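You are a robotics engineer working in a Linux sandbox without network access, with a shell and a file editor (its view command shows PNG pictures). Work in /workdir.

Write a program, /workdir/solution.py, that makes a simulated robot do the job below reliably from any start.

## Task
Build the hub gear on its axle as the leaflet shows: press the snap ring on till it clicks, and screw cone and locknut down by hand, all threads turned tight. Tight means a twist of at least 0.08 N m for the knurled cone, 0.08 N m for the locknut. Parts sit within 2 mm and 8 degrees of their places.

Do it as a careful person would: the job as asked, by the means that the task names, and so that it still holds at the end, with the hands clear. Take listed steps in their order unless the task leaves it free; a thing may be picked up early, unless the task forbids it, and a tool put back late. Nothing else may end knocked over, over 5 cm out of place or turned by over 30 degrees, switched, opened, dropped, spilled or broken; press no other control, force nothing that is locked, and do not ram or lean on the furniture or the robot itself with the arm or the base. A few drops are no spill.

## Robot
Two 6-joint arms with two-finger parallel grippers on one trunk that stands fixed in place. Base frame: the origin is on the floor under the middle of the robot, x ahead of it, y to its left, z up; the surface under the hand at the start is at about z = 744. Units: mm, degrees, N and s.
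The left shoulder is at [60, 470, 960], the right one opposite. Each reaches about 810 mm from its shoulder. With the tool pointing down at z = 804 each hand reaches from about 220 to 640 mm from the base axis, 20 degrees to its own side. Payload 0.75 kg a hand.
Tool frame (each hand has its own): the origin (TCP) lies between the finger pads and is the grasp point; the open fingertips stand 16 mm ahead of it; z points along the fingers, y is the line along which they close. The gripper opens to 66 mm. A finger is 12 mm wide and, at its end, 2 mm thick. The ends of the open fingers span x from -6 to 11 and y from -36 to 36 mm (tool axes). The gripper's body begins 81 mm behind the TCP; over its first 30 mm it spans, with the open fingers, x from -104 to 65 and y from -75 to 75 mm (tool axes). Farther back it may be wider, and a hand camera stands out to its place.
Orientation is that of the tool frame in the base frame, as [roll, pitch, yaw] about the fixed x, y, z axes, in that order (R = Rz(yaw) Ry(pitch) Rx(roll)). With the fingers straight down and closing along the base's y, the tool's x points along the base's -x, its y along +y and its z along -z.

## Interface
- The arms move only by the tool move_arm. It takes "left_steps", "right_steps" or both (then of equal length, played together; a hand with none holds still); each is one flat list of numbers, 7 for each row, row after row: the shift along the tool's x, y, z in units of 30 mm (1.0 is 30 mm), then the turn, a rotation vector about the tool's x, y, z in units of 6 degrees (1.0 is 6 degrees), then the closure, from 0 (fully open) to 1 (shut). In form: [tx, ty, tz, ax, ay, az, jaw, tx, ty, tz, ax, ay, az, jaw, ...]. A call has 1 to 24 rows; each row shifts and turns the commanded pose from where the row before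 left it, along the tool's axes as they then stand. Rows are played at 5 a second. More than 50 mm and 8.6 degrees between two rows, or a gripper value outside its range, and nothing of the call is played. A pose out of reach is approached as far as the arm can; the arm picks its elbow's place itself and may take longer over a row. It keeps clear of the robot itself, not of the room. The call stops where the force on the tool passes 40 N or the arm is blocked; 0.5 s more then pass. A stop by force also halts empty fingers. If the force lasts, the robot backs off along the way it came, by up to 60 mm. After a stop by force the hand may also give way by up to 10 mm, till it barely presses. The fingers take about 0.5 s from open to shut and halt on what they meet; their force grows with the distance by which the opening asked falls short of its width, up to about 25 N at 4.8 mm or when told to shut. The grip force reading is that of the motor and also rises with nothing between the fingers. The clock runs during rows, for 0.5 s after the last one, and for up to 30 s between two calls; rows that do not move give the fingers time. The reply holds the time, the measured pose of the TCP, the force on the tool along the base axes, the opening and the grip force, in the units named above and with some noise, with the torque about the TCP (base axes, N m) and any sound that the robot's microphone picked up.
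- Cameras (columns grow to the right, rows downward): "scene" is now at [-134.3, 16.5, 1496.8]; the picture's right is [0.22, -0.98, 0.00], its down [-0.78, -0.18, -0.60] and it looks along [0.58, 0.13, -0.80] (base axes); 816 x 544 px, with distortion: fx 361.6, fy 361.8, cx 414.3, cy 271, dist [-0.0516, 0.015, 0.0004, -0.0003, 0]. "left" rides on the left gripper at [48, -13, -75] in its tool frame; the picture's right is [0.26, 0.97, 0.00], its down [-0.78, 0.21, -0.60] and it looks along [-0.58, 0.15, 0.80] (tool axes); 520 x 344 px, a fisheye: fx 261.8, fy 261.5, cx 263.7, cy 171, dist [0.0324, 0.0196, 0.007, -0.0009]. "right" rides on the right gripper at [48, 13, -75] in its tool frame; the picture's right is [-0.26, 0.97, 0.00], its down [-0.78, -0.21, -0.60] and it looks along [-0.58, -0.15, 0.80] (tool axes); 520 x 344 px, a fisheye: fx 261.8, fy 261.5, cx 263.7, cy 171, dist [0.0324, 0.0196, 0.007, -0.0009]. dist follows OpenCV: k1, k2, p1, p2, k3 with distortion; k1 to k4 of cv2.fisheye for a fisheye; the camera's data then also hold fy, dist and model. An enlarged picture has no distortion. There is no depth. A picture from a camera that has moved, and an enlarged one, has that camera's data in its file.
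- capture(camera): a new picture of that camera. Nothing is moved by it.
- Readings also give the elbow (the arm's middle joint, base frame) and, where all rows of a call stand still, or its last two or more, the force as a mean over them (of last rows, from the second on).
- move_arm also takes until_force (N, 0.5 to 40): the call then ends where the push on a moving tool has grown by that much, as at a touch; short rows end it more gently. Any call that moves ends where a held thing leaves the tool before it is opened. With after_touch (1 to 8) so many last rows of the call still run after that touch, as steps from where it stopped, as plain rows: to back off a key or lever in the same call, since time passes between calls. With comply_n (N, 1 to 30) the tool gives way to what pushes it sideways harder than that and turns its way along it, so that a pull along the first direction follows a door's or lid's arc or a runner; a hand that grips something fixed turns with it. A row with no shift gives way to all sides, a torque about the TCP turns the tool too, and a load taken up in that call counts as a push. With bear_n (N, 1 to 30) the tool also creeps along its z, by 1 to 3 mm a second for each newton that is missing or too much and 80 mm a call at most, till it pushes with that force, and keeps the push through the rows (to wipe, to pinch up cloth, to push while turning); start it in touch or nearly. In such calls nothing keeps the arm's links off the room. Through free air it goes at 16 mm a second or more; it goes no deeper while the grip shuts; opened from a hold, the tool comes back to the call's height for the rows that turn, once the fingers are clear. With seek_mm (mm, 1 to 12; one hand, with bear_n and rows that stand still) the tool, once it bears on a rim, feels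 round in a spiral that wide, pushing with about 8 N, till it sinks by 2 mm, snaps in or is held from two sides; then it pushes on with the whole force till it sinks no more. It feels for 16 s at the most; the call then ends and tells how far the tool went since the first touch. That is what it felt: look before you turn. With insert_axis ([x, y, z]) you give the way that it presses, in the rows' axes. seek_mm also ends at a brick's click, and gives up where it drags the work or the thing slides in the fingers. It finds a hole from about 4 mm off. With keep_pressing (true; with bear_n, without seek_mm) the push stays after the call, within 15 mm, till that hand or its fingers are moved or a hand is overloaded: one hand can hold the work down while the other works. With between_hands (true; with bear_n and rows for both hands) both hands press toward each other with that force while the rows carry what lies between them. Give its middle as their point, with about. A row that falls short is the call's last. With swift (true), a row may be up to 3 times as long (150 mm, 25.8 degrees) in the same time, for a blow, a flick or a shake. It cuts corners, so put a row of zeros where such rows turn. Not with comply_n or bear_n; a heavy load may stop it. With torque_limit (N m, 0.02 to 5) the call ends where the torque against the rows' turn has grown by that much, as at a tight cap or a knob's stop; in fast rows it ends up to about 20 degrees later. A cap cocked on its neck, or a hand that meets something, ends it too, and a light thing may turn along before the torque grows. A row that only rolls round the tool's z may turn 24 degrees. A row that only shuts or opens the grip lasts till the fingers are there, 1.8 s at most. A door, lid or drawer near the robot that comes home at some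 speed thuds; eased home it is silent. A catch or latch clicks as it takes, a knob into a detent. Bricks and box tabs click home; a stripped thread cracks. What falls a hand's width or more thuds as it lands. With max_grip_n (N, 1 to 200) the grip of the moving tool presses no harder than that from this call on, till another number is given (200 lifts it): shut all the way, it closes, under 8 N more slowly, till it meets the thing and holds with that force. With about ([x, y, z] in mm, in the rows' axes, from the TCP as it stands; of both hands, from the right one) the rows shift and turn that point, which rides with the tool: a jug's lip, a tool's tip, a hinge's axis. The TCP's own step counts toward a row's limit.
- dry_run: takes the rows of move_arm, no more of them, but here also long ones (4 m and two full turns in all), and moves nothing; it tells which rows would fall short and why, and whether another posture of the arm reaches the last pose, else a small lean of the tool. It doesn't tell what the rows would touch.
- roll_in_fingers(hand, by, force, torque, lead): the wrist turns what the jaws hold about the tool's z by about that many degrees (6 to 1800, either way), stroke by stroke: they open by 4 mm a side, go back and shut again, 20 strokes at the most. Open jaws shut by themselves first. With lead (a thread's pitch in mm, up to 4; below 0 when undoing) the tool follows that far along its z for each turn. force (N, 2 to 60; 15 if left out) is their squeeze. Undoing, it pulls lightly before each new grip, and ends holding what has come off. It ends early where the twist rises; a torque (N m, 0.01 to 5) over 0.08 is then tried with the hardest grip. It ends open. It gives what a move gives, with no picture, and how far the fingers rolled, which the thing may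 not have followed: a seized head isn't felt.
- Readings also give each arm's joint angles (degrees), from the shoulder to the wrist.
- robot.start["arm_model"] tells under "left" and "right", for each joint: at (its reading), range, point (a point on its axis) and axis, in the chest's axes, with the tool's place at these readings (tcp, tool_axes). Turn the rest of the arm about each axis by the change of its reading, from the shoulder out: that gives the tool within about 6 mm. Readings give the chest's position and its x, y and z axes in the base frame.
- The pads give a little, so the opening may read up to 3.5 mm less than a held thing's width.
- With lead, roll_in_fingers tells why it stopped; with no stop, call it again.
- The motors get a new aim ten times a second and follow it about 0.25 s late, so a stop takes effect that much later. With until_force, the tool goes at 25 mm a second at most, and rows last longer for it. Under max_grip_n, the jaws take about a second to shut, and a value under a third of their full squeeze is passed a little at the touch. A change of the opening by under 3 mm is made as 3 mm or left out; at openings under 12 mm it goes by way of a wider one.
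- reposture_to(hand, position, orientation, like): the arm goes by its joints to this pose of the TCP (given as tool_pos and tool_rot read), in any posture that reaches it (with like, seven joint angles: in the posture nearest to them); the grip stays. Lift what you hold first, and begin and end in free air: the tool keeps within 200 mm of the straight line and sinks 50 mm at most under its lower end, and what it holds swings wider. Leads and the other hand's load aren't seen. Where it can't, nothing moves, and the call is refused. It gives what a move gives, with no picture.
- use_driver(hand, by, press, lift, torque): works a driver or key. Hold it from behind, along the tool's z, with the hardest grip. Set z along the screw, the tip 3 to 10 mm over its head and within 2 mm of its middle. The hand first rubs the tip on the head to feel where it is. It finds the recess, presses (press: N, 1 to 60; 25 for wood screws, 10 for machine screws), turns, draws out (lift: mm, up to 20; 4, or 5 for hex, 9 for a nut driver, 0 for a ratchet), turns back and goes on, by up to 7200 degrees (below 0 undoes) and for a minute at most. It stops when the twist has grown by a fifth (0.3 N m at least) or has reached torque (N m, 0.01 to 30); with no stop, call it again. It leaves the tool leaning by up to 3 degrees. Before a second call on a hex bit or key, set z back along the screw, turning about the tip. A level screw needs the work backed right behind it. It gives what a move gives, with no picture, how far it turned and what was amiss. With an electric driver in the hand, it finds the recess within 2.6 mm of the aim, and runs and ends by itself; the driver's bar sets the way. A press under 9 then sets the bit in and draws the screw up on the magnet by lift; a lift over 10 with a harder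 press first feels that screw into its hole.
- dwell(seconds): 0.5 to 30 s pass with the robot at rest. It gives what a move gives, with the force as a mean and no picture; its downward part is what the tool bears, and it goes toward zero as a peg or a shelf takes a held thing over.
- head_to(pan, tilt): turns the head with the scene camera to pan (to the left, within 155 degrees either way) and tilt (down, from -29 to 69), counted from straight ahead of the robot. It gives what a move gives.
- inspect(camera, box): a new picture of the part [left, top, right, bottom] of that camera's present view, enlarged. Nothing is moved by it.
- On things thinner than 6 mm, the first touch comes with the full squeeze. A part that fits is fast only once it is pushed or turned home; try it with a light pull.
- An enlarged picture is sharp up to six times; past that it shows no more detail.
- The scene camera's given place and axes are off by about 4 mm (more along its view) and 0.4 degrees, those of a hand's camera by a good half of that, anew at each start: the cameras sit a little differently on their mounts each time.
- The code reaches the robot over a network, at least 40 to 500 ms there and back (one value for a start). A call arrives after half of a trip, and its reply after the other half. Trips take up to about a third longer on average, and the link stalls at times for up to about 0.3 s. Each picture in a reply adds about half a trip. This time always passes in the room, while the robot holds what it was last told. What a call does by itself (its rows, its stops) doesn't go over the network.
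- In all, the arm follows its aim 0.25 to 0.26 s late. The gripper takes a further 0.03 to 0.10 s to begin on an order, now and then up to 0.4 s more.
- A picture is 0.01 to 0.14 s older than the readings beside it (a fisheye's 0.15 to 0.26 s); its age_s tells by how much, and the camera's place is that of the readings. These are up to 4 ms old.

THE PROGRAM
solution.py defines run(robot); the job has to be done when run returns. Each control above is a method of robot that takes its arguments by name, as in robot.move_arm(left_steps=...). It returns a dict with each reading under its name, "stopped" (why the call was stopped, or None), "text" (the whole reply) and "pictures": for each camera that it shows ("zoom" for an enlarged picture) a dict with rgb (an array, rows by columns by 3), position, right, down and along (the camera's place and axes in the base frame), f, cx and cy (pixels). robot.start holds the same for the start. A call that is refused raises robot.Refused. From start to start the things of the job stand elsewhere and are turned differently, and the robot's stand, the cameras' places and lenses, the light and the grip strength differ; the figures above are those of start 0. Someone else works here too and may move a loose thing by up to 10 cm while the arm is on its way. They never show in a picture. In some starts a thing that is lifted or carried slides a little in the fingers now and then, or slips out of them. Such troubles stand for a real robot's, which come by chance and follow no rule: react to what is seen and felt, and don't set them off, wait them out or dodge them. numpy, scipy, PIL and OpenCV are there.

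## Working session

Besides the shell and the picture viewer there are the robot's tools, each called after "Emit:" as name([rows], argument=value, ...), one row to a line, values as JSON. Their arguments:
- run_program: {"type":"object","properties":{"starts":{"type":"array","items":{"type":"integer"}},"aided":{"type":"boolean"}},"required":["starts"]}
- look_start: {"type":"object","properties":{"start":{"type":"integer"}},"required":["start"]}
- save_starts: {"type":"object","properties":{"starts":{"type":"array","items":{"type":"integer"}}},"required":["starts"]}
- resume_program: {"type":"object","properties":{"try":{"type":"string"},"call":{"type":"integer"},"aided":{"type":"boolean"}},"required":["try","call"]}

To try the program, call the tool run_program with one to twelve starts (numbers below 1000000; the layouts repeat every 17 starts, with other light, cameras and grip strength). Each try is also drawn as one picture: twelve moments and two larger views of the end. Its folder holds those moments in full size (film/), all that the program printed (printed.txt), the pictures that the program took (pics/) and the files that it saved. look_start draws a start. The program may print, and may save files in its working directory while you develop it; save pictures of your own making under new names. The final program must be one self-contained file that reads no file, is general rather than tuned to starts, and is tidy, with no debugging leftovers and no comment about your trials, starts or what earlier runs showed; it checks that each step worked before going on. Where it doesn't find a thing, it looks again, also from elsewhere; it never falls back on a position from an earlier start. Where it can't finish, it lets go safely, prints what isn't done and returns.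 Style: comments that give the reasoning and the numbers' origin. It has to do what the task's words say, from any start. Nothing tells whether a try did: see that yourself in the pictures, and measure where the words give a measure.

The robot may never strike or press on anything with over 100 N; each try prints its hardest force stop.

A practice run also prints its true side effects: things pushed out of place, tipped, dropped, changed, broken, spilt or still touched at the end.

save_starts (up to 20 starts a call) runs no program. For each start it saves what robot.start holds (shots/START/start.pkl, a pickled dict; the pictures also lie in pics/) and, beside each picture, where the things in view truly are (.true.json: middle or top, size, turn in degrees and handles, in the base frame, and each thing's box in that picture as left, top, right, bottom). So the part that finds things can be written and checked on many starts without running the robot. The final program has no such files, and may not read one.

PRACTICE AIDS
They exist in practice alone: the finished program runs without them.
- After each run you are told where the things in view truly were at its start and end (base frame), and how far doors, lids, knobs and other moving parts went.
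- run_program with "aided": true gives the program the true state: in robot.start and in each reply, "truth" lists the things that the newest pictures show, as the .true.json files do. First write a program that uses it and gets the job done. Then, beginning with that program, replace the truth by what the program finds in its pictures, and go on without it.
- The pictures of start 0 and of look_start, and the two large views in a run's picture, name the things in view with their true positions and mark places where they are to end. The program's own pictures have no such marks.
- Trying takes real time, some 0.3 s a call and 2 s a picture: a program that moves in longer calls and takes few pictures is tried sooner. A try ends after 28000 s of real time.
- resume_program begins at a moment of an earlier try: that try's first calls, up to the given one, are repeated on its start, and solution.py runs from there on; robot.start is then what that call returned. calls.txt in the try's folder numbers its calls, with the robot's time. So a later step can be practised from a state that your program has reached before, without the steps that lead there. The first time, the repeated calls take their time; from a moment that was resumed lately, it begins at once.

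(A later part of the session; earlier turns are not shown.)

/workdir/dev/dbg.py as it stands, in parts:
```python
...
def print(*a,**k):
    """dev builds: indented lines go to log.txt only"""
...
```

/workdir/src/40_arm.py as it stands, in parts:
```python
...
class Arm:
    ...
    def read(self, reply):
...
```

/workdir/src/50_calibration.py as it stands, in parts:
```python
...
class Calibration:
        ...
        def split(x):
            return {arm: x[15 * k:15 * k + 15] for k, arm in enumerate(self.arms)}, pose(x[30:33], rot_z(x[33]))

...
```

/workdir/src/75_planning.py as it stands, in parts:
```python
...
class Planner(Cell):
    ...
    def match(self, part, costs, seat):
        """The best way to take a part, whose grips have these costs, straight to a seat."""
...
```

View /workdir/m0.png

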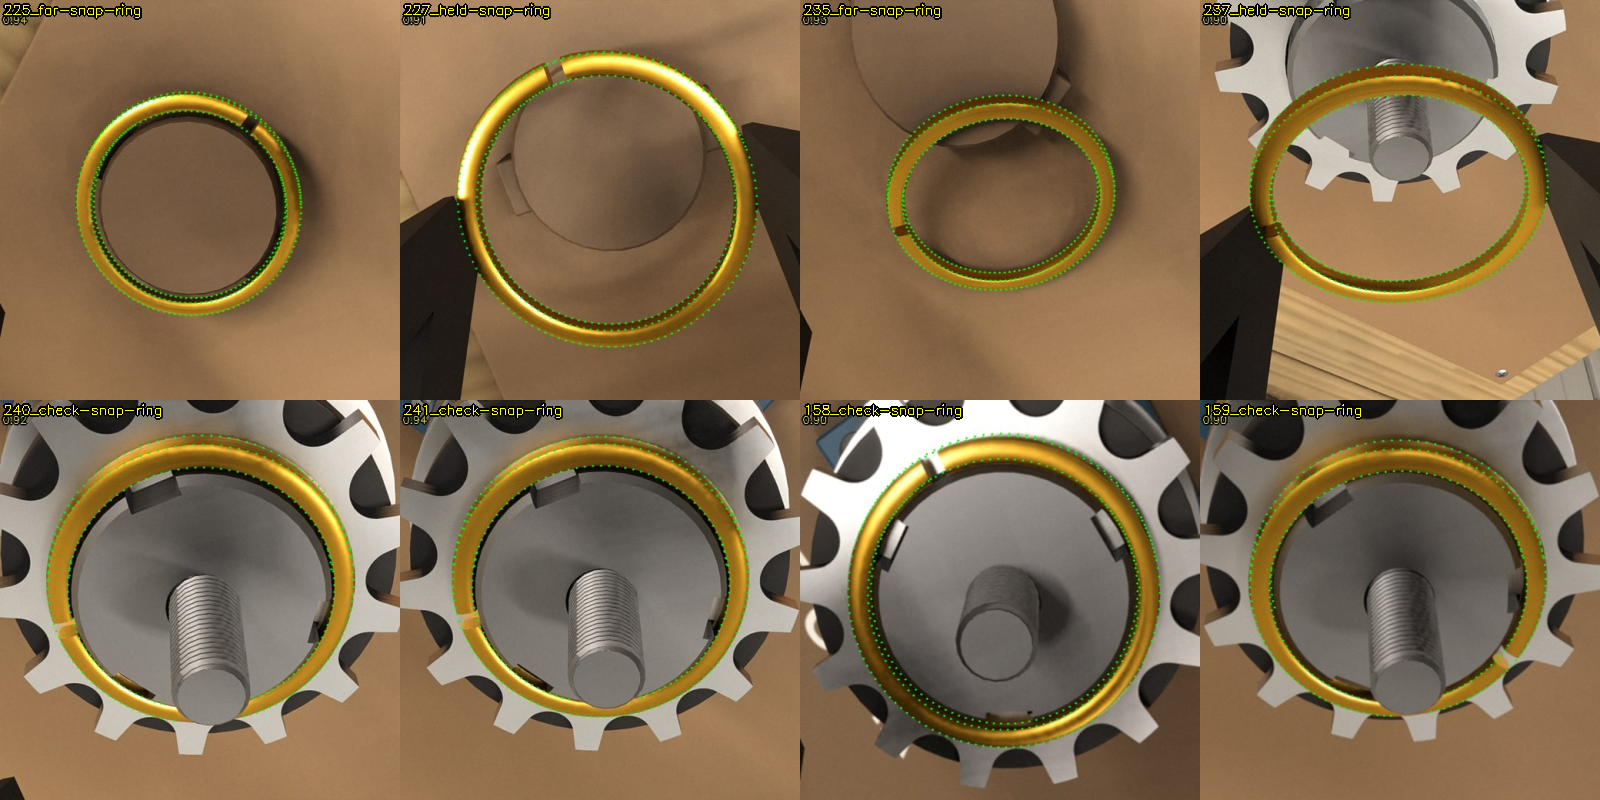

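```bash
cd /workdir && python3 - <<'E'
import glob,re,collections
c=collections.Counter(); n=0
for f in sorted(glob.glob('runs/0[456]*_start*/log.txt')):
    L=open(f).read().split('\n')
    if not any('choose locknut' in l or 'Not done' in l for l in L): continue
    n+=1
    last=None
    for i,l in enumerate(L):
        m=re.match(r'  pick (.*?) (left|right) cost',l)
        if m: last=m.group(1)
        if l.startswith('Trouble') and ('left the tool' in l or 'slipped out' in l):
            c[last]+=1
            thud=any('thud' in x for x in L[max(0,i-14):i])
            nxt=next((x for x in L[i:] if x.startswith('  choose')),'')
            end=[x for x in L if x.startswith(('Done','Not done'))]
            print(f[5:-8],last,'thud' if thud else '-', nxt.strip()[:70], '|', end[0][:40] if end else '')
print(n,c)
E
grep -n "TILTS\b" src/*.py | head; sed -n 150,264p src/30_shapes.py
```

```text
045_start30 dust ring thud choose dust ring direct inf pick inf seat 1.2 | Not done: the dust ring could not be fit
045_start31 ball cage thud choose ball cage direct 2.8 pick 1.5 seat 1.3 | Not done: the snap ring could not be fit
045_start31 snap ring - choose snap ring direct 8.1 pick 3.0 seat 2.5 | Not done: the snap ring could not be fit
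047_start30 knurled cone - choose knurled cone direct 2.4 pick 1.2 seat 1.1 lean 1 | Done: the hub is built, the snap ring ha
049_start31 locknut -  | Done: the hub is built, the snap ring ha
049_start31 locknut -  | Done: the hub is built, the snap ring ha
049_start41 locknut -  | Done: the hub is built, the snap ring ha
049_start42 three-lug sprocket -  | Not done: the three-lug sprocket could n
052_start42 ball ring - choose ball ring direct 3.0 pick 1.4 seat 1.2 lean 0 | Done: the hub is built, the snap ring ha
052_start42 locknut -  | Done: the hub is built, the snap ring ha
053_start55 three-lug sprocket - choose three-lug sprocket direct 5.2 pick 2.2 seat 2.9 lean 0 | Done: the hub is built, the snap ring ha
053_start60 sprocket driver thud choose sprocket driver direct inf pick 0.7 seat 0.8 lean 180 | Not done: the sprocket driver could not 
053_start61 locknut thud choose locknut direct 2.7 pick 1.2 seat 1.5 lean 2 | Done: the hub is built, the snap ring ha
057_start67 ball ring - choose ball ring direct 4.9 pick 2.5 seat 1.6 lean 1 | Done: the hub is built, the snap ring ha
057_start70 planet carrier - choose planet carrier direct 3.3 pick 1.2 seat 1.1 lean 0 | Done: the hub is built, the snap ring ha
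057_start73 ball cage - choose ball cage direct 4.6 pick 1.5 seat 2.8 lean 15 | Done: the hub is built, the snap ring ha
060_start101 three-lug sprocket - choose three-lug sprocket direct 5.2 pick 1.2 seat 3.7 lean 10 | Done: the hub is built, the snap ring ha
060_start107 bronze clutch - choose ball ring direct 7.6 pick 4.0 seat 1.6 lean 0 | Done: the hub is built, the snap ring ha
060_start108 ball ring - choose ball ring direct 2.6 pick 1.2 seat 1.4 lean 0 | Done: the hub is built, the snap ring ha
060_start109 three-lug sprocket - choose three-lug sprocket direct 10.2 pick 4.7 seat 4.3 lean 20 | Done: the hub is built, the snap ring ha
062_start115 locknut -  | Done: the hub is built, the snap ring ha
062_start118 dust ring thud choose dust ring direct 3.8 pick 2.1 seat 1.4 lean 1 | Done: the hub is built, the snap ring ha
062_start118 knurled cone - choose knurled cone direct 3.1 pick 1.8 seat 1.2 lean 20 | Done: the hub is built, the snap ring ha
062_start120 pawl thud choose pawl direct 3.3 pick 0.8 seat 2.2 lean 3 | Not done: the snap ring could not be fit
062_start120 sprocket driver - choose sprocket driver direct 2.5 pick 0.8 seat 1.5 lean 1 | Not done: the snap ring could not be fit
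062_start120 snap ring thud choose snap ring direct 3.5 pick 0.9 seat 2.6 lean 19 | Not done: the snap ring could not be fit
121 Counter({'locknut': 6, 'three-lug sprocket': 4, 'ball ring': 3, 'dust ring': 2, 'ball cage': 2, 'snap ring': 2, 'knurled cone': 2, 'sprocket driver': 2, 'planet carrier': 1, 'bronze clutch': 1, 'pawl': 1})
src/60_bench.py:5:TILTS = np.arange(-178, 180, 6)  # of the hand in the part's frame; the large ones are for toppled parts
src/60_bench.py:43:    return np.array([[grip_pose(kind, grip, tilt) for tilt in TILTS] for grip in kind.grips])
src/75_planning.py:54:                best = Plan(total[a, g, t], self.arms[a], part, kind.grips[g], TILTS[t], seat, turn,
src/85_fastening.py:46:            best = Plan(worst[a, g, t], self.arms[a], part, kind.grips[g], TILTS[t], turn=step * min(k, angle / step))
class Grip:
    """The hand's bearing in the part's frame, the width between the fingers, the point between
    them, by how much the line along which they close slopes, and how far they reach past the point.
    A makeshift grip is for places where no other one reaches."""

    def __init__(self, bearing, width, point=(0, 0), slope=0, past=0, makeshift=False):
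        self.bearing, self.width, self.point, self.slope, self.past = bearing, width, point, slope, past
        self.makeshift = makeshift


def all_round(width, count=60, first=0.0, past=0):
    return [Grip(first + k * 360 / count, width, past=past) for k in range(count)]


def circles(*profile):
    """Points on the circles that have these radii and heights."""
    return [polar(r, a, z) for r, z in profile for a in range(0, 360, 15)]


class Kind:
    """A kind of part.
    period: its look repeats every so many degrees about its axis (0: it is round).
    turn: it may be built in turned by any multiple of this.
    face: the ring (inner radius, outer radius, height) that shows its tone from above.
    tip: how high over its underside the fingers end when they hold it.
    posts: upright cylinders (x, y, radius, top) that hold it, for keeping clear of it.
    falls: the attitudes in which it can lie when it has toppled.
    rims: its outermost points, if it is no plain tube."""

    def __init__(self, name, count, shape, radius, height, period, turn, tone, face, tip, grips, posts=None, falls=(),
                 rims=None):
        self.name, self.count, self.shape, self.radius, self.height = name, count, shape, radius, height
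        self.period, self.turn, self.tone, self.face, self.tip, self.grips = period, turn, tone, face, tip, grips
        self.posts, self.falls = np.array(posts or [(0, 0, radius, height)], float), falls
        self.rims = np.array(rims or circles(*product((radius, min(tube[0] for tube in shape.tubes)), (0, height))))

    def middle(self, T):
        return apply(T, [0, 0, self.height / 2])

    def lowest(self, T):
        return apply(T, self.rims)[:, 2].min()


ON_SIDE, ON_HEAD = rot([90, 0, 0]), rot([180, 0, 0])
AXLE = axle_shape()
CAGE = Kind("ball cage", 2, cage_shape(), 15.4, 6, 36, 36, "brass", (10, 15, 5), 1.5, all_round(30.7))
CARRIER = Kind("planet carrier", 1, carrier_shape(), 29, 10, 120, 120, "black", (11, 28, 10), 3, all_round(58),
               falls=[ON_SIDE, ON_HEAD])
PIN = Kind("planet pin", 3, pin_shape(), 3, 20, 0, 6, "steel", (0, 2.6, 20), 12.5, all_round(6), falls=[ON_SIDE])
PLANET = Kind("planet gear", 3, planet_shape(), 9.1, 10, 360 / 21, 6, "steel", (4, 8, 10), 3.3, all_round(17),
              falls=[ON_SIDE])
GEAR_RING = Kind("gear ring", 1, gear_ring_shape(), 29, 22, 180, 180, "blue", (12, 28, 19), 8, all_round(58),
                 [(0, 0, 29, 17), (0, 0, 24, 22)], [ON_SIDE, ON_HEAD])
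# Only the first two grips, square on its ends, take a pawl into its pocket. The others serve to
# move it: on its sides, along its back (which slants by 18 degrees) when it lies on that, or, where
# the axle is in the way, sloping or on its corners. From the last two it tends to square up to the pads.
PAWL_GRIPS = ([Grip(bearing, 14.95, (0, -1.3)) for bearing in (90, 270)]
              + [Grip(bearing, 6.5, (-3, -0.1)) for bearing in (0, 180)]
              + [Grip(bearing, 15.9, (0, -1.3)) for bearing in (72, 252)]
              + [Grip(bearing, 16, (0, -1.3), slope, makeshift=True) for slope in (-22, 22) for bearing in (90, 270)]
              + [Grip(bearing, round(np.ptp(PAWL @ polar(1, bearing + 90)[:2])), (-0.5, -0.7), makeshift=True)
                 for bearing in range(0, 360, 18) if bearing % 180 not in (0, 72, 90)])
PAWL_KIND = Kind("pawl", 2, pawl_shape(), 8.2, 13, 360, 360, "black", (0, 4, 8), 7.6, PAWL_GRIPS,
                 [(-4.3, -0.1, 3.7, 13), (0, -0.8, 3.2, 13), (5, -1.7, 3, 13)],
                 [ON_SIDE, ON_SIDE.T @ rot_z(18), ON_HEAD], [(x, y, z) for x, y in PAWL for z in (0, 13)])
CLUTCH = Kind("bronze clutch", 1, clutch_shape(), 11, 12, 90, 90, "bronze", (5.5, 10.5, 10), 4.7, all_round(22),
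              falls=[ON_SIDE, ON_HEAD])
BALL_RING = Kind("ball ring", 1, ball_ring_shape(), 29, 18, 0, 6, "steel", (11, 28, 16), 7, all_round(58),
                 [(0, 0, 29, 16), (0, 0, 21, 18)], [ON_SIDE, ON_HEAD])
# The driver is held by its flange, which the fingers meet first whichever way up it is. It does
# not stay on its side: from a lean of up to 73 degrees it falls upright, from more onto its head.
DRIVER = Kind("sprocket driver", 1, driver_shape(), 21, 22, 120, 120, "steel", (6, 17, 21), 10, all_round(42.1, past=2),
              [(0, 0, 21, 12), (0, 0, 17.2, 22)], [rot([71, 0, 0]) @ rot_z(a) for a in (0, 40, 80)] + [ON_HEAD],
              circles((4.9, 0), (9.1, 0), (21, 8), (21, 12), (17.2, 22)))
DUST_RING = Kind("dust ring", 1, dust_ring_shape(), 27, 3, 0, 6, "black", (18, 26.5, 3), -0.7, all_round(54))
# With 13 teeth, each finger meets a tooth only where the grip lies a quarter of a pitch off one.
SPROCKET = Kind("three-lug sprocket", 1, sprocket_shape(), 29, 3, 360, 120, "steel", (17.5, 24, 3), -0.7,
                all_round(57, 26, 90 + 90 / 13))
SNAP_RING = Kind("snap ring", 1, snap_ring_shape(), 20.25, 3, 0, 6, "brass", (17.6, 20.2, 2.5), -0.7, all_round(40.6))
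CONE = Kind("knurled cone", 1, cone_shape(), 12.2, 9, 0, 6, "blue", (5.5, 11.8, 9), 3.6, all_round(24.3),
            falls=[ON_SIDE])
NUT = Kind("locknut", 1, nut_shape(), 9.8, 8, 60, 60, "steel", (5.7, 8.8, 8), 3, all_round(17, 6, 30), falls=[ON_SIDE])
KINDS = (CAGE, CARRIER, PIN, PLANET, GEAR_RING, PAWL_KIND, CLUTCH, BALL_RING, DRIVER, DUST_RING, SPROCKET,
         SNAP_RING, CONE, NUT)
SLIM = (PIN, PAWL_KIND)  # these cannot lean on the mat: they stand upright or they lie

# The kit's mat is one piece with the axle stand and the pegs that parts are laid out on. In the
# axle's frame: its extent in x and y, and for each peg the kind it is for, x, y, the radius and
# height of its seat, and the radius and height of its stub.
MAT = ((-183, 143), (-197, 197))
PEGS = [(CAGE, -98, 168, 13.5, 6, 9.3, 9), (CAGE, -98, 105, 13.5, 6, 9.3, 9), (CARRIER, -23, 118, 14, 4, 9.3, 9),
        (PIN, -160, 170, 8.5, 4, 0, 0), (PIN, -160, 127, 8.5, 4, 0, 0), (PIN, -160, 83.5, 8.5, 4, 0, 0),
        (PLANET, -161, 32, 6.3, 4, 2.7, 9), (PLANET, -161, -18, 6.3, 4, 2.7, 9), (PLANET, -161, -68, 6.3, 4, 2.7, 9),
        (CLUTCH, -98, 41.5, 8, 4, 4.3, 9), (CONE, -98, -22, 9, 4, 4.3, 9), (NUT, -98, -84, 7, 4, 4.3, 9),
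        (DRIVER, -26, -112, 8.5, 4, 4.3, 12), (DUST_RING, 59, -165, 21, 8, 16.8, 11),
        (SPROCKET, 105, -70, 21, 10, 14.7, 13), (SNAP_RING, -98, -160, 18, 10, 17.2, 12.5)]

PADS = np.array([3.65, 0.0, 16.0])  # midway between the middles of the 10 mm wide fingertips (tool frame)


def fingers_shape(width):
    """Both fingers at this opening, with the edges that their own camera shows cleanly. They are
    toed in by 5.5 degrees, so they grip with their very ends."""
    s = Shape()
    for side in (-1, 1):
        end, middle, root = (np.array([[x, side * (width / 2 + y), z] for x, y in corners]) for z, corners in (
            (16, ((-1.4, 0), (8.7, 0), (8.7, 1), (-1.4, 1))),
            (-30, ((-17.9, 4.4), (24.1, 4.4), (17.6, 22.6), (-17.9, 19.6))),
            (-50, ((-24.5, 6.4), (34, 6.4), (28, 28), (-24.5, 28)))))
        s.block(np.vstack([end, middle])).block(np.vstack([middle, root])).line(end[0], end[1], step=0.5)
        for k in (0, 2):
            s.line(end[k], end[k] + 0.8 * (middle[k] - end[k]), step=0.7)
    return s
```

```bash
cd /workdir && cat src/60_bench.py
```

```text
# ---------------------------------------------------------------------------------------------
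# The bench as it is known, and the choice of grips that keep the hand clear of all that is on it.
# ---------------------------------------------------------------------------------------------

TILTS = np.arange(-178, 180, 6)  # of the hand in the part's frame; the large ones are for toppled parts
MOST_LEAN = 51  # beyond this the hand's camera or its motor would meet the mat, but for a tall part
PLATFORM = (180, 838)  # the front edge (x) and top (z) of the plate that the arms stand on
AXLE_POSTS = [(0, 0, 44, 5), (0, 0, 22.6, 24), (0, 0, 13.1, 25.5), (0, 0, 9.4, SUN_TOP), (0, 0, AXLE_RADIUS, AXLE_TOP)]


@cache
def hand_points(width):
    """Points on the outside of the hand at this opening (tool frame), from its outlines in pictures."""
    points = []
    levels = np.array([(-74, -22, 24, 8, 28), (-48, -26, 34, 6.6, 28), (-30, -18, 24, 4.4, 24), (0, -8, 13.4, 1.5, 10),
                       (16.2, -1.4, 8.7, 0, 1.6)])
    for z in (16.2, 14, 11, 8, 4, 0, -5, -10, -16, -23, -30, -39, -48, -60, -72):
        x0, x1, inner, outer = (np.interp(z, levels[:, 0], levels[:, k]) for k in range(1, 5))
        for y in (inner, outer):
            points += [(x, side * (width / 2 + y), z)
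                       for x in np.linspace(x0, x1, int((x1 - x0) / 6) + 3) for side in (-1, 1)]
    for xs, ys, z in (((-22, 22), (-77, 77), -75), ((37, 70), (-24, 24), -65), ((70, 70), (-24, 24), -90),
                      ((-110, -45), (-25, 25), -90), ((-110, -110), (-25, 25), -130)):
        points += [(x, y, z) for x in np.arange(xs[0], xs[1] + 1, 11) for y in np.arange(ys[0], ys[1] + 1, 9.6)]
    return np.array(points)


def opening_for(width, gap=5.0):
    """Below 12 mm the jaws would go by way of a wider opening anyway."""
    return float(np.clip(width + 2 * gap, 14, OPENING))


def grip_pose(kind, grip, tilt):
    """The tool's pose in the part's frame. A tilted finger is put on with its lower corner, the
    more so on a thin part."""
    R = hand_rotation(grip.bearing, tilt, 0, grip.slope)
    corner = np.clip(tilt / 10, -2.5, 2.5) * (1.4 if kind.height < 4 else abs(tilt) < 30)
    return pose([*grip.point, kind.tip] - R @ (PADS + [corner, 0, -grip.past]), R)


@cache
def grip_poses(kind):
    return np.array([[grip_pose(kind, grip, tilt) for tilt in TILTS] for grip in kind.grips])


class Part:
    def __init__(self, kind):
        self.kind, self.T, self.seat = kind, None, None  # no pose while it is held or lost

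    @property
    def built(self):
        return self.seat is not None


class Bench:
    def __init__(self, axle):
        self.axle = axle
        self.parts = [Part(kind) for kind in KINDS for _ in range(kind.count)]

    def known(self, but=None):
        return [p for p in self.parts if p.T is not None and p is not but]

    def family(self, part):
        """A part with all that is built onto it."""
        borne = [other for other in self.known() if other.built and other.seat.host is part]
        return [part] + [p for other in borne for p in self.family(other)]

    def move(self, part, T):
        change = T @ inverse(part.T)
        for member in self.family(part):
            member.T = change @ member.T

    def hiders(self, view, point, radius, but=()):
        """The things that may stand between a camera and what lies within a radius of a point."""
        eye = view.camera[:3, 3]

        def near(middle, size):
            t = np.clip((middle - eye) @ (point - eye) / norm(point - eye) ** 2, 0, 1)
            return norm(eye + t * (point - eye) - middle) < size + radius

        things = [(p.kind.shape, p.T, 0.3) for p in self.known()
                  if p not in but and near(p.T[:3, 3], p.kind.radius + p.kind.height)]
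        return things + [(AXLE, self.axle, 0.3)] * bool(near(apply(self.axle, [0, 0, 50]), 75))

    def posts(self, but=None):
        rows = [(*apply(self.axle, [x, y, 0])[:2], r, self.axle[2, 3] + top) for x, y, r, top in AXLE_POSTS]
        for _, x, y, radius, seat, stub, top in PEGS:
            at = apply(self.axle, [x, y, 0])
            rows += [(*at[:2], radius, at[2] + seat), (*at[:2], stub, at[2] + top)]
        for p in self.known(but):
            slope, rise = math.sin(lean_of(p.T) * DEG), abs(p.T[2, 2])
            for x, y, r, top in p.kind.posts:
                at = apply(p.T, [x, y, top / 2])
                rows.append((*at[:2], r + top / 2 * slope + 1.5 * (not p.built), at[2] + top / 2 * rise + r * slope))
        return np.array(rows)

    def clearance(self, points, but=None):
        """For each set of points, its least distance from anything. Grazing a top does less harm than
        running into a side, and heights are known well, so a mm above a top counts as three."""
        points = np.asarray(points, np.float32)
        local = (points - self.axle[:3, 3]) @ self.axle[:3, :3]
        x, y, z = np.moveaxis(local, -1, 0)
        least = 2 * z + 1
        least = np.minimum(least, (165 + 0.55 * z - x) / 1.15)  # the leaflets lean back by 30 degrees
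        least = np.minimum(least, np.maximum(y - MAT[1][0] + 30, z - 25))  # the other kit, to the right
        least = np.minimum(least, np.maximum(points[..., 0] - PLATFORM[0], points[..., 2] - PLATFORM[1]))
        low, high = points.reshape(-1, 3).min(0) - 10, points.reshape(-1, 3).max(0) + 10
        for px, py, r, top in self.posts(but):
            if low[0] - r < px < high[0] + r and low[1] - r < py < high[1] + r and top > low[2]:
                near = points[..., 2] < top + 5
                x, y, z = points[near].T
                least[near] = np.minimum(least[near], np.maximum(np.hypot(x - px, y - py) - r, 2 * (z - top) + 1))
        return least.min(-1)

    def inside(self, kind, T):
        """Whether a part at T would lie in the room that a known thing takes up."""
        points = apply(T, kind.shape.edges(1e4 * UP)[0])
        return any(shape.holds(apply(inverse(place), points)).mean() > 0.2 or
                   shape is kind.shape and norm((place - T)[:3, 3]) < 4 for shape, place in
                   [(AXLE, self.axle)] + [(p.kind.shape, p.T) for p in self.known()])

    def over_axle(self, tools):
        """For tool poses, whether the axle would reach into the wrist or the gripper's motor."""
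        axle = apply(self.axle, [[0, 0, z] for z in range(60, int(AXLE_TOP) + 9, 8)])
        x, y, z = np.moveaxis((axle - tools[..., None, :3, 3]) @ tools[..., :3, :3], -1, 0)
        return ((z < -90) & (np.abs(y) < 40) & (x < 60) & (x > np.where(z < -140, -55, -118))).any(-1)

    def grip_costs(self, arms, part, T, rise=40.0, lifts=(0, 2.5), gap=5.0, care=1.0):
        """How bad each (arm, grip, tilt) is for a part that stands at T, and by how much the hand
        has to stay higher for it. The hand has to be able to rise straight up from there."""
        kind = part.kind
        tools = shifted(T, max(0, self.axle[2, 3] - kind.lowest(T)) * UP) @ grip_poses(kind)
        lean = np.arccos(np.clip(-tools[..., 2, 2], -1, 1)) / DEG
        risen = tools + pose([0, 0, rise]) - np.eye(4)
        rooms = np.array([np.minimum(arm.room(tools), arm.room(risen)) for arm in arms])
        cost, lift = np.full(tools.shape[:2], np.inf), np.zeros(tools.shape[:2])
        widths = np.array([grip.width for grip in kind.grips])[:, None]
        # The fingers close about level, or they would wring the part.
        slopes = np.abs(np.arcsin(tools[..., 2, 1]) / DEG) - np.array([abs(grip.slope) for grip in kind.grips])[:, None]
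        steep = lean < MOST_LEAN + 10 * (kind is DRIVER and lean_of(T) > 45)
        for width in np.unique(widths):
            use = (rooms.max(0) > 0) & (widths == width) & steep & (slopes < 25) & ~self.over_axle(tools)
            if not use.any():
                continue
            hand = np.vstack([hand_points(width), hand_points(opening_for(width, gap))[:140]])
            cloud = hand @ np.swapaxes(tools[use][:, :3, :3], 1, 2) + tools[use][:, None, :3, 3]
            for height in lifts:
                clear = self.clearance(cloud + height * UP, part)
                new = np.where(clear > 1, 5 / np.clip(clear, 1, 10) + 0.25 * height, np.inf)
                lift[use] = np.where(new < cost[use], height, lift[use])
                cost[use] = np.minimum(new, cost[use])
        # The axle should not stand between the camera and the part.
        sight, to_axle = (tools @ pose([48, 0, -75]))[..., :2, 3] - T[:2, 3], self.axle[:2, 3] - T[:2, 3]
        along = np.clip((sight @ to_axle) / (sight ** 2).sum(-1), 0, 0.6)[..., None]
        hidden = (np.linalg.norm(along * sight - to_axle, axis=-1) < 11) & (norm(to_axle) > 11)
        # A stretched arm lands less precisely: to 0.3 mm at an elbow angle of 70, to 1 mm at 35.
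        stretch = np.array([np.nan_to_num(75 - joints(arm.side, tools)[..., 2]).clip(0) / 30 for arm in arms])
        cost = cost + 8 / (np.clip(rooms, 0, 30) + 3) + (lean / 31) ** 2 + 8 * np.abs(tools[..., 2, 1])
        # A part may squirt out of a makeshift grip, above all when it has toppled.
        cost = cost + (20 if lean_of(T) > 45 else 3) * np.array([grip.makeshift for grip in kind.grips])[:, None]
        return np.where(rooms > 0, cost + care * (stretch ** 2 + hidden) / 2, np.inf), lift

    def free_spots(self, part):
        """Places on the mat where a part can be laid, each with the room around it."""
        spots = level_grid(self.axle, *(np.add(span, (1, -1) * np.array(part.kind.radius + 6)) for span in MAT), 0, 7)
        spots, posts = spots.reshape(-1, 3), self.posts(part)
        gaps = (np.linalg.norm(spots[:, None, :2] - posts[:, :2], axis=2) - posts[:, 2]).min(1) - part.kind.radius
        return [(spot, gap) for spot, gap in zip(spots, gaps) if gap > 4]
```

```bash
cd /workdir && grep -n -A16 "^def sprocket_shape" src/30_shapes.py; grep -n -A8 "^def dust_ring_shape\|^def cage_shape" src/30_shapes.py; grep -n -A22 "^def by_lugs" src/*.py | cut -d- -f3-; grep -n -A6 "^def settled" src/*.py; grep -n "heard" src/*.py | cut -c1-170
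```

```text
112:def sprocket_shape():
113-    s = Shape().tube(17.55, 22.67, 0, 3)
114-    for k in range(13):
115-        R, between = rot_z(180 + k * 360 / 13), rot_z(180 + (k + 0.5) * 360 / 13)
116-        s.line(R @ [29.2, -1.83, 3], R @ [29.2, 1.83, 3], step=0.8)
117-        s.line(between @ [22.67, -0.8, 3], between @ [22.67, 0.8, 3])
118-        s.prism([(R @ [x, side * y, 0])[:2] for x, y in ((22, 2.9), (29.2, 1.83)) for side in (-1, 1)], 0, 3)
119-        for side in (-1, 1):
120-            s.line(R @ [29.2, side * 1.83, 3], R @ [24.78, side * 2.54, 3], step=0.8)
121-    for a in (90, 210, 330):
122-        R = rot_z(a)
123-        s.circle(17.55, 3, span=(a + 10, a + 110)).line(R @ [15.45, -2.77, 3], R @ [15.45, 2.77, 3], step=0.3)
124-        for y in (-2.77, 2.77):
125-            s.line(R @ [15.45, y, 3], R @ [17.2, y, 3], step=0.3)
126-    return s
127-
128-
35:def cage_shape():
36-    s = Shape().circle(15.35, 5).circle(9.63, 5).circle(15.35, 1.46).circle(9.63, 1.46).tube(9.63, 15.35, 1.46, 5)
37-    for k in range(10):
38-        s.circle(2.27, 5, polar(12.5, 36 * k)[:2], tag=1)
39-    return s
40-
41-
42-def carrier_shape():
43-    s = Shape().circle(28.89, 9.7).circle(9.7, 10).circle(28.89, 0.5).circle(9.7, 0.5)
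--
108:def dust_ring_shape():
109-    return Shape().circle(27, 3).circle(17.34, 3).circle(27, 0).tube(17.34, 27, 0, 3)
110-
111-
112-def sprocket_shape():
113-    s = Shape().tube(17.55, 22.67, 0, 3)
114-    for k in range(13):
115-        R, between = rot_z(180 + k * 360 / 13), rot_z(180 + (k + 0.5) * 360 / 13)
116-        s.line(R @ [29.2, -1.83, 3], R @ [29.2, 1.83, 3], step=0.8)
src/55_finding.py:114:def by_lugs(view, kind, T, hiders):
    """The sprocket's 13 teeth look alike; only its lugs tell which is which."""
    turns = [T @ pose(rotation=rot_z(k * 360 / 13)) for k in range(13 if kind is SPROCKET else 1)]
    return max(turns, key=lambda T: evidence(view, kind.shape, T, hiders))


def ring_filter(inner, outer):
    """Responds with 1 to a ring of one tone whose hole and surroundings have other tones."""
    r = np.hypot(*np.mgrid[-1:1:(2 * int(outer + 6) + 1) * 1j, -1:1:(2 * int(outer + 6) + 1) * 1j]) * int(outer + 6)
    ring, rest = (r >= inner) & (r <= outer), ((r > outer + 2.5) & (r < outer + 6)) | (r < inner - 3)
    return (ring / ring.sum() - rest / rest.sum()).astype(np.float32)


def spot(view, axle, kinds, hiders=()):
    """Candidates for parts of these kinds in a wide view, as (merit, kind, pose)."""
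    tones, found = tone_maps(view, axle), []
    if tones is None:
        return found
    shrink = max(1, round(view.scale(view.on_level(view.size / 2, TABLE)) / 2.5))
    for kind in kinds:
        inner, outer, z = kind.face
        grid = level_grid(axle, *(np.add(span, (-50, 50)) for span in MAT), z + 3, 1.0)
        pixels = view.project(grid)
src/55_finding.py:170:def settled(kind, R, point, floor):
src/55_finding.py-171-    """The pose of a part in an attitude, with its middle over a point, resting on a level."""
src/55_finding.py-172-    T = pose(rotation=R)
src/55_finding.py-173-    return shifted(T, np.append((point - kind.middle(T))[:2], floor - kind.lowest(T)))
src/55_finding.py-174-
src/55_finding.py-175-
src/55_finding.py-176-def second_best(scores):
src/40_arm.py:95:        self.opening, self.heard, self.stop = OPENING, "", ""  # stop: why its last move was cut short
src/40_arm.py:108:        self.heard += str(reply.get("heard") or "")
src/40_arm.py:109:        if reply.get("heard"): print('    heard', reply["heard"])  #dbg
src/85_fastening.py:27:        print('    twists', *np.round(twists, 2), 'w', arm.width, arm.heard, (apply(arm.tool, PADS) - apply(start, PADS)))  #dbg
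src/85_fastening.py:80:        return any(sound in arm.heard for arm in self.arms for sound in ("snap", "click"))
src/85_fastening.py:99:                print('    press', force, apply(arm.tool, corners) - apply(goal, corners), arm.reply[arm.side + '_ft_force'], arm.heard)  #dbg
src/90_job.py:114:            arm.heard = ""
```

```bash
cd /workdir && cat src/70_survey.py
```

```text
# ---------------------------------------------------------------------------------------------
# Moving about and keeping track of the parts.
# ---------------------------------------------------------------------------------------------

CRUISE = TABLE + AXLE_TOP + 22  # nothing that the hand has or holds travels lower than this


class Cell:
    """The robot at the bench: it travels, looks, and knows where the parts are."""

    def __init__(self, robot):
        self.robot = robot
        self.arms = [Arm(robot, side) for side in SHOULDERS]
        self.bench = self.scene = self.scene_fix = None
        self.first_views = []  # the head's pictures of the untouched bench, to tell later what has changed
        self.refuted = []  # (kind, place) where a close look found no such part

    def start(self):
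        for arm in self.arms:
            arm.jump(arm.rest_pose)
        calibration = Calibration(self.arms, self.seek_axle())
        for arm in self.arms:
            self.bench = Bench(calibration.axle)
            seen = 0
            for k, T in enumerate(calibration.viewpoints(arm)):
                self.travel(arm, T, rest=4)
                if sum(a is arm for a, _ in calibration.fingers) < 1 + (k > 2):
                    calibration.see_fingers(arm)
                seen += calibration.see_stand(arm)
                calibration.solve()
            if seen < 4:
                raise Trouble(f"the {arm.side} hand's camera does not make out the axle stand")
            print(arm.side, arm.errors, calibration.axle[:3, 3], np.abs(calibration.left).max())  #dbg
            self.park(arm)
        self.bench = Bench(calibration.axle)
        self.stands = [(a.side, q, T) for a, q, T in calibration.stands], [(a.side, T) for a, T in calibration.fingers]  #dbg
        self.align_head()
        self.survey()

    def face(self, point):
        way = point - self.robot.start["pictures"]["scene"]["position"]
        reply = self.robot.head_to(pan=heading(way), tilt=min(69, heading([norm(way[:2]), -way[2]])))
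        self.scene = reply["pictures"].get("scene") or self.robot.capture(camera="scene")["pictures"]["scene"]
        self.scene_fix = np.eye(4)

    def scene_view(self, points):
        box = box_around(self.scene, self.scene_fix @ camera_pose(self.scene), points, 2)
        picture = self.robot.inspect(camera="scene", box=box)["pictures"]["zoom"]
        return View(picture, self.scene_fix @ camera_pose(picture))

    def seek_axle(self):
        """Look over all of the bench that the arms can reach, the middle first."""
        for y in (0, 300, -300):
            self.face(np.array([450, y, TABLE]))
            axle = find_axle(self.scene_view([[450 + a, y + b, TABLE] for a, b in rectangle(260, 310)]))
            if axle is not None:
                self.face(axle[:3, 3])
                return axle
        raise Trouble("the axle stand was not found")

    def raised(self, arm, T, height=CRUISE):
        """The pose over T with all of the hand above a height. Where that is too far off, the hand
        leans outward."""
        points = arm.outline(OPENING)
        out = unit((T[:3, 3] - SHOULDERS[arm.side]) * [1, 1, 0])
        least = min(28, np.nan_to_num(joints(arm.side, T)[2], nan=28) - 0.1)
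        for lean in range(0, 60, 2):
            high = turned(T, lean * np.cross(out, UP), apply(T, PADS))
            high = shifted(high, max(0, height - apply(high, points)[:, 2].min()) * UP)
            if joints(arm.side, high)[2] > least:
                return high
        raise Trouble("a pose is out of reach")

    def ascent(self, arm, T):
        """Joint readings from a pose up to cruising height."""
        lowest = apply(T, arm.outline(OPENING))[:, 2].min()
        heights = np.linspace(lowest, CRUISE, max(int((CRUISE - lowest) / 20), 0) + 2)
        return [arm.readings_for(self.raised(arm, T, height)) for height in heights]

    def travel(self, arm, goal, opening=None, rest=2):
        """Up to cruising height, across by the joints, and straight down."""
        path, down = self.ascent(arm, arm.wanted)[1:], self.ascent(arm, goal)[::-1]
        start, end = path[-1], down[0]
        length = norm(arm.true_pose(start)[:3, 3] - arm.true_pose(end)[:3, 3])
        count = int(max((np.abs(end - start) / [4, 4, 4, 8, 8, 8]).max(), length / 35)) + 1
        across = [arm.readings_for(self.raised(arm, arm.true_pose(start + (end - start) * k / count)))
                  for k in range(count + 1)]
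        if opening and self.bench.clearance(apply(arm.wanted, hand_points(opening))) < 7:
            arm.go(path, rest=0)  # there is no room to open the fingers down here
            path = []
        # The arm cuts corners, so it pauses at both.
        arm.go(path + across + down, opening, rest)
        if arm.astray():
            arm.jump(goal)

    def park(self, arm):
        if norm(arm.tool[:3, 3] - arm.rest_pose[:3, 3]) > 30:
            self.travel(arm, arm.rest_pose, rest=0)

    def take(self, arm):
        """Clear the space for this arm."""
        for other in self.arms:
            if other is not arm:
                self.park(other)

    def forget(self, part, why):
        self.refuted.append((part.kind, part.kind.middle(part.T)))
        part.T = None
        raise Trouble(why)

    def distrust(self, kind, T):
        """A find has to fit the better, the more often one in that place has come to nothing."""
        return 0.1 * sum(k is kind and norm(place - kind.middle(T)) < 8 for k, place in self.refuted)

    def taken(self, kind, T):
        return any(norm((p.kind.middle(p.T) - kind.middle(T))[:2]) < 0.8 * (p.kind.radius + kind.radius)
                   for p in self.bench.known())

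    def note(self, found):
        """Give the best of the candidates to the parts whose places are not known. Pins and pawls come
        last, since a corner of a larger part can look like one."""
        for merit, kind, T in sorted(found, key=lambda f: (f[1] in SLIM, -f[0])):
            lost = [p for p in self.bench.parts if p.kind is kind and p.T is None]
            on_stand = np.abs(apply(inverse(self.bench.axle), kind.middle(T))[:2]).max() < 32
            merit -= self.distrust(kind, T)
            if lost and merit > {PIN: 0.88, PLANET: 0.68}.get(kind, 0.82) and not self.taken(kind, T) and not on_stand:
                lost[0].T = T
                print(f'   found {kind.name} {merit:.2f}', apply(inverse(self.bench.axle), T[:3, 3]), round(yaw_of(T)), round(lean_of(T)))  #dbg

    def missing(self):
        return [kind for kind in KINDS if any(p.kind is kind and p.T is None for p in self.bench.parts)]

    def align_head(self):
        """Correct the head camera's given pose, so that it sees the axle where the hands do."""
        axle = self.bench.axle
        view = self.scene_view(apply(axle, [[x, y, z] for x, y in rectangle(50, 50) for z in (0, 110)]))
        T = slide(view, AXLE, [axle], 25, shrink=1)
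        T = refine([(view, ())], AXLE, T, spread(8, 0.3, 0.6, 5), axle, reaches=(3, 2, 2)).T
        self.scene_fix = axle @ inverse(T)

    def standing(self):
        return [(AXLE, self.bench.axle, 0.5)] + [(p.kind.shape, p.T, 0.5) for p in self.bench.known()]

    def visit(self, point, distance, tried=()):
        """Bring a hand's camera to where it has a clear view of a point, some 45 degrees from the
        places that have been tried. Returns that arm, or None if the point is too far off."""
        best = (np.inf, None, None)
        for arm, tilt, roll, more in product(self.arms, range(-20, 45, 10), range(-135, 136, 45), (0, 40, 80)):
            R = hand_rotation(heading(point - SHOULDERS[arm.side]), tilt, roll)
            T = viewpoint(arm, R, point, distance + more)
            eye = (T @ arm.mount())[:3, 3]
            cost = 1 - unit(eye - point)[2] + more / 100 + abs(roll) / 1000 + 1 / max(arm.room(T), 0.1)
            cost += sum(5 * max(unit(eye - point) @ unit(other - point) - 0.7, 0) for other in tried)
            if arm.room(T) > 2 and cost < best[0] and self.bench.clearance(apply(T, hand_points(OPENING))) > 15:
                cost += 2 * any(shape.hides(apply(inverse(place), [point + 8 * unit(eye - point)]),
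                                            apply(inverse(place), eye), 3)[0] for shape, place, _ in self.standing())
                best = (cost, arm, T) if cost < best[0] and not self.bench.over_axle(T) else best
        if best[1] is not None:
            self.take(best[1])
            self.travel(best[1], best[2], OPENING)
        return best[1]

    def examine(self, point, floors, doubt, looks=2):
        """Look from several sides for a missing part, in any attitude, on these levels around a point."""
        bench, sights, found = self.bench, [], []
        size = doubt + max(math.hypot(kind.radius, kind.height / 2) for kind in self.missing())
        for _ in range(looks):
            arm = self.visit(point, 120 + size / 2, [view.camera[:3, 3] for view, _ in sights])
            view = arm and arm.look(point, size)
            if view is not None:
                sights.append((view, bench.hiders(view, point, size) + [arm.fingers(1)]))
                dump('examine', arm, view, self.missing()[0], pose(point), sights[-1][1], (floors, doubt, [k.name for k in self.missing()]))  #dbg
        for kind in self.missing() if sights else ():
            # What is wide enough to go over the axle can also stay hanging on it.
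            hangs = [bench.axle[2, 3] + AXLE_TOP - 8] * (looks > 2 and kind.radius > 9.5)
            best = locate_fallen(sights, kind, point, [*floors, *hangs], doubt, lambda T: not bench.inside(kind, T))
            found.append((*best, kind))
        print('   examine', point, [(k.name, round(e), round(s, 2), round(lean_of(T)), k.middle(T).round()) for e, s, T, k in found if s])  #dbg
        for view, hiders in sights: show('examine', view, [(k.shape, T, hiders) for e, s, T, k in found if s])  #dbg
        for _, score, T, kind in sorted(found, key=lambda f: -f[0]):
            if score and score - self.distrust(kind, T) > 0.48:
                next(p for p in bench.parts if p.kind is kind and p.T is None).T = T
                return

    def sweep(self):
        """Go over the mat and its borders with the hands' cameras, for what the head does not see.
        Returns the places where something may lie that has toppled, the likeliest first."""
        bench, hints = self.bench, []
        for x, y in product((-160, -20, 110), (0, 140, -140)):
            point = apply(bench.axle, [x, y, 0])
            arm = self.missing() and self.visit(point, 270)
            view = arm and arm.look([point + polar(130, a) for a in range(0, 360, 45)], 1)
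            if view:
                hiders = self.standing() + [arm.fingers(2)]
                found = spot(view, bench.axle, self.missing(), hiders)
                self.note(found)
                if PIN in self.missing():
                    contrast, T = lying_pin([(view, hiders)], point, [point[2]], 140, 1.0)
                    found.append((2 * contrast, PIN, T))
                hints += [(merit, kind.middle(T)) for merit, kind, T in found
                          if merit > 0.55 and not self.taken(kind, T)]
                show('search', view, [(p.kind.shape, p.T) for p in bench.known()])  #dbg
        return [place for _, place in sorted(hints, key=lambda hint: -hint[0])[:8]]

    def survey(self):
        """Find the parts that are missing or have moved: first from the head, then with the hands."""
        bench, floor = self.bench, self.bench.axle[2, 3]
        for arm in self.arms:
            self.park(arm)
        boxes = [(x - 20, y, 122, 142) for x, y in rectangle(85, 105)] + [(-20, 0, 300, 450)]
        views = [self.scene_view(apply(bench.axle, [[x + a, y + b, 5] for a, b in rectangle(*half)]))
                 for x, y, *half in boxes]
        pairs, self.first_views = list(zip(views, self.first_views)), self.first_views or views
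        places = []
        for view, before in pairs[:4]:
            changed = changes(view, before)
            for part in bench.known():
                patch = changed[footprint(view, apply(part.T, part.kind.rims))]
                if not part.built and patch.size > 40 and patch.mean() > 0.25:
                    places.append(part.kind.middle(part.T))
                    part.T = None
        lost = [p for p in bench.parts if p.T is None]
        print('   lost', [p.kind.name for p in lost])  #dbg
        self.note([found for view in views[:4] for found in spot(view, bench.axle, self.missing(), self.standing())])
        # What has moved may have fallen, so the head's guess only tells where to look.
        for part in lost:
            if pairs and part.T is not None:
                places.insert(0, part.kind.middle(part.T))
                part.T = None
        for view, before in pairs: show('change', View(dict(rgb=view.rgb * (0.5 + 0.5 * changes(view, before)[..., None]), f=1, cx=0, cy=0), np.eye(4)))  #dbg
        examined = []

        def search(places):
            for place in places:
                near = examined + [p.kind.middle(p.T) for p in lost if p.T is not None]
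                if self.missing() and all(norm((place - other)[:2]) > 11 for other in near) and place[2] < floor + 30:
                    examined.append(place)
                    self.examine(place, floor + np.array([-4, 0, 4]), 14)  # the table, the mat, or a peg

        search(places)
        # The hub is a likely place, as parts are held over it the longest.
        top = max([floor + 30] + [p.T[2, 3] + p.kind.height for p in bench.known() if p.built])
        if pairs and self.missing():
            self.examine(apply(bench.axle, [0, 0, top - floor]), np.arange(top, top - 22, -2), 32, 3)
        search([place for view, before in pairs for place in strays(view, before, bench)[:4]])
        search(self.sweep())
        print('   missing', [k.name for k in self.missing()])  #dbg
```

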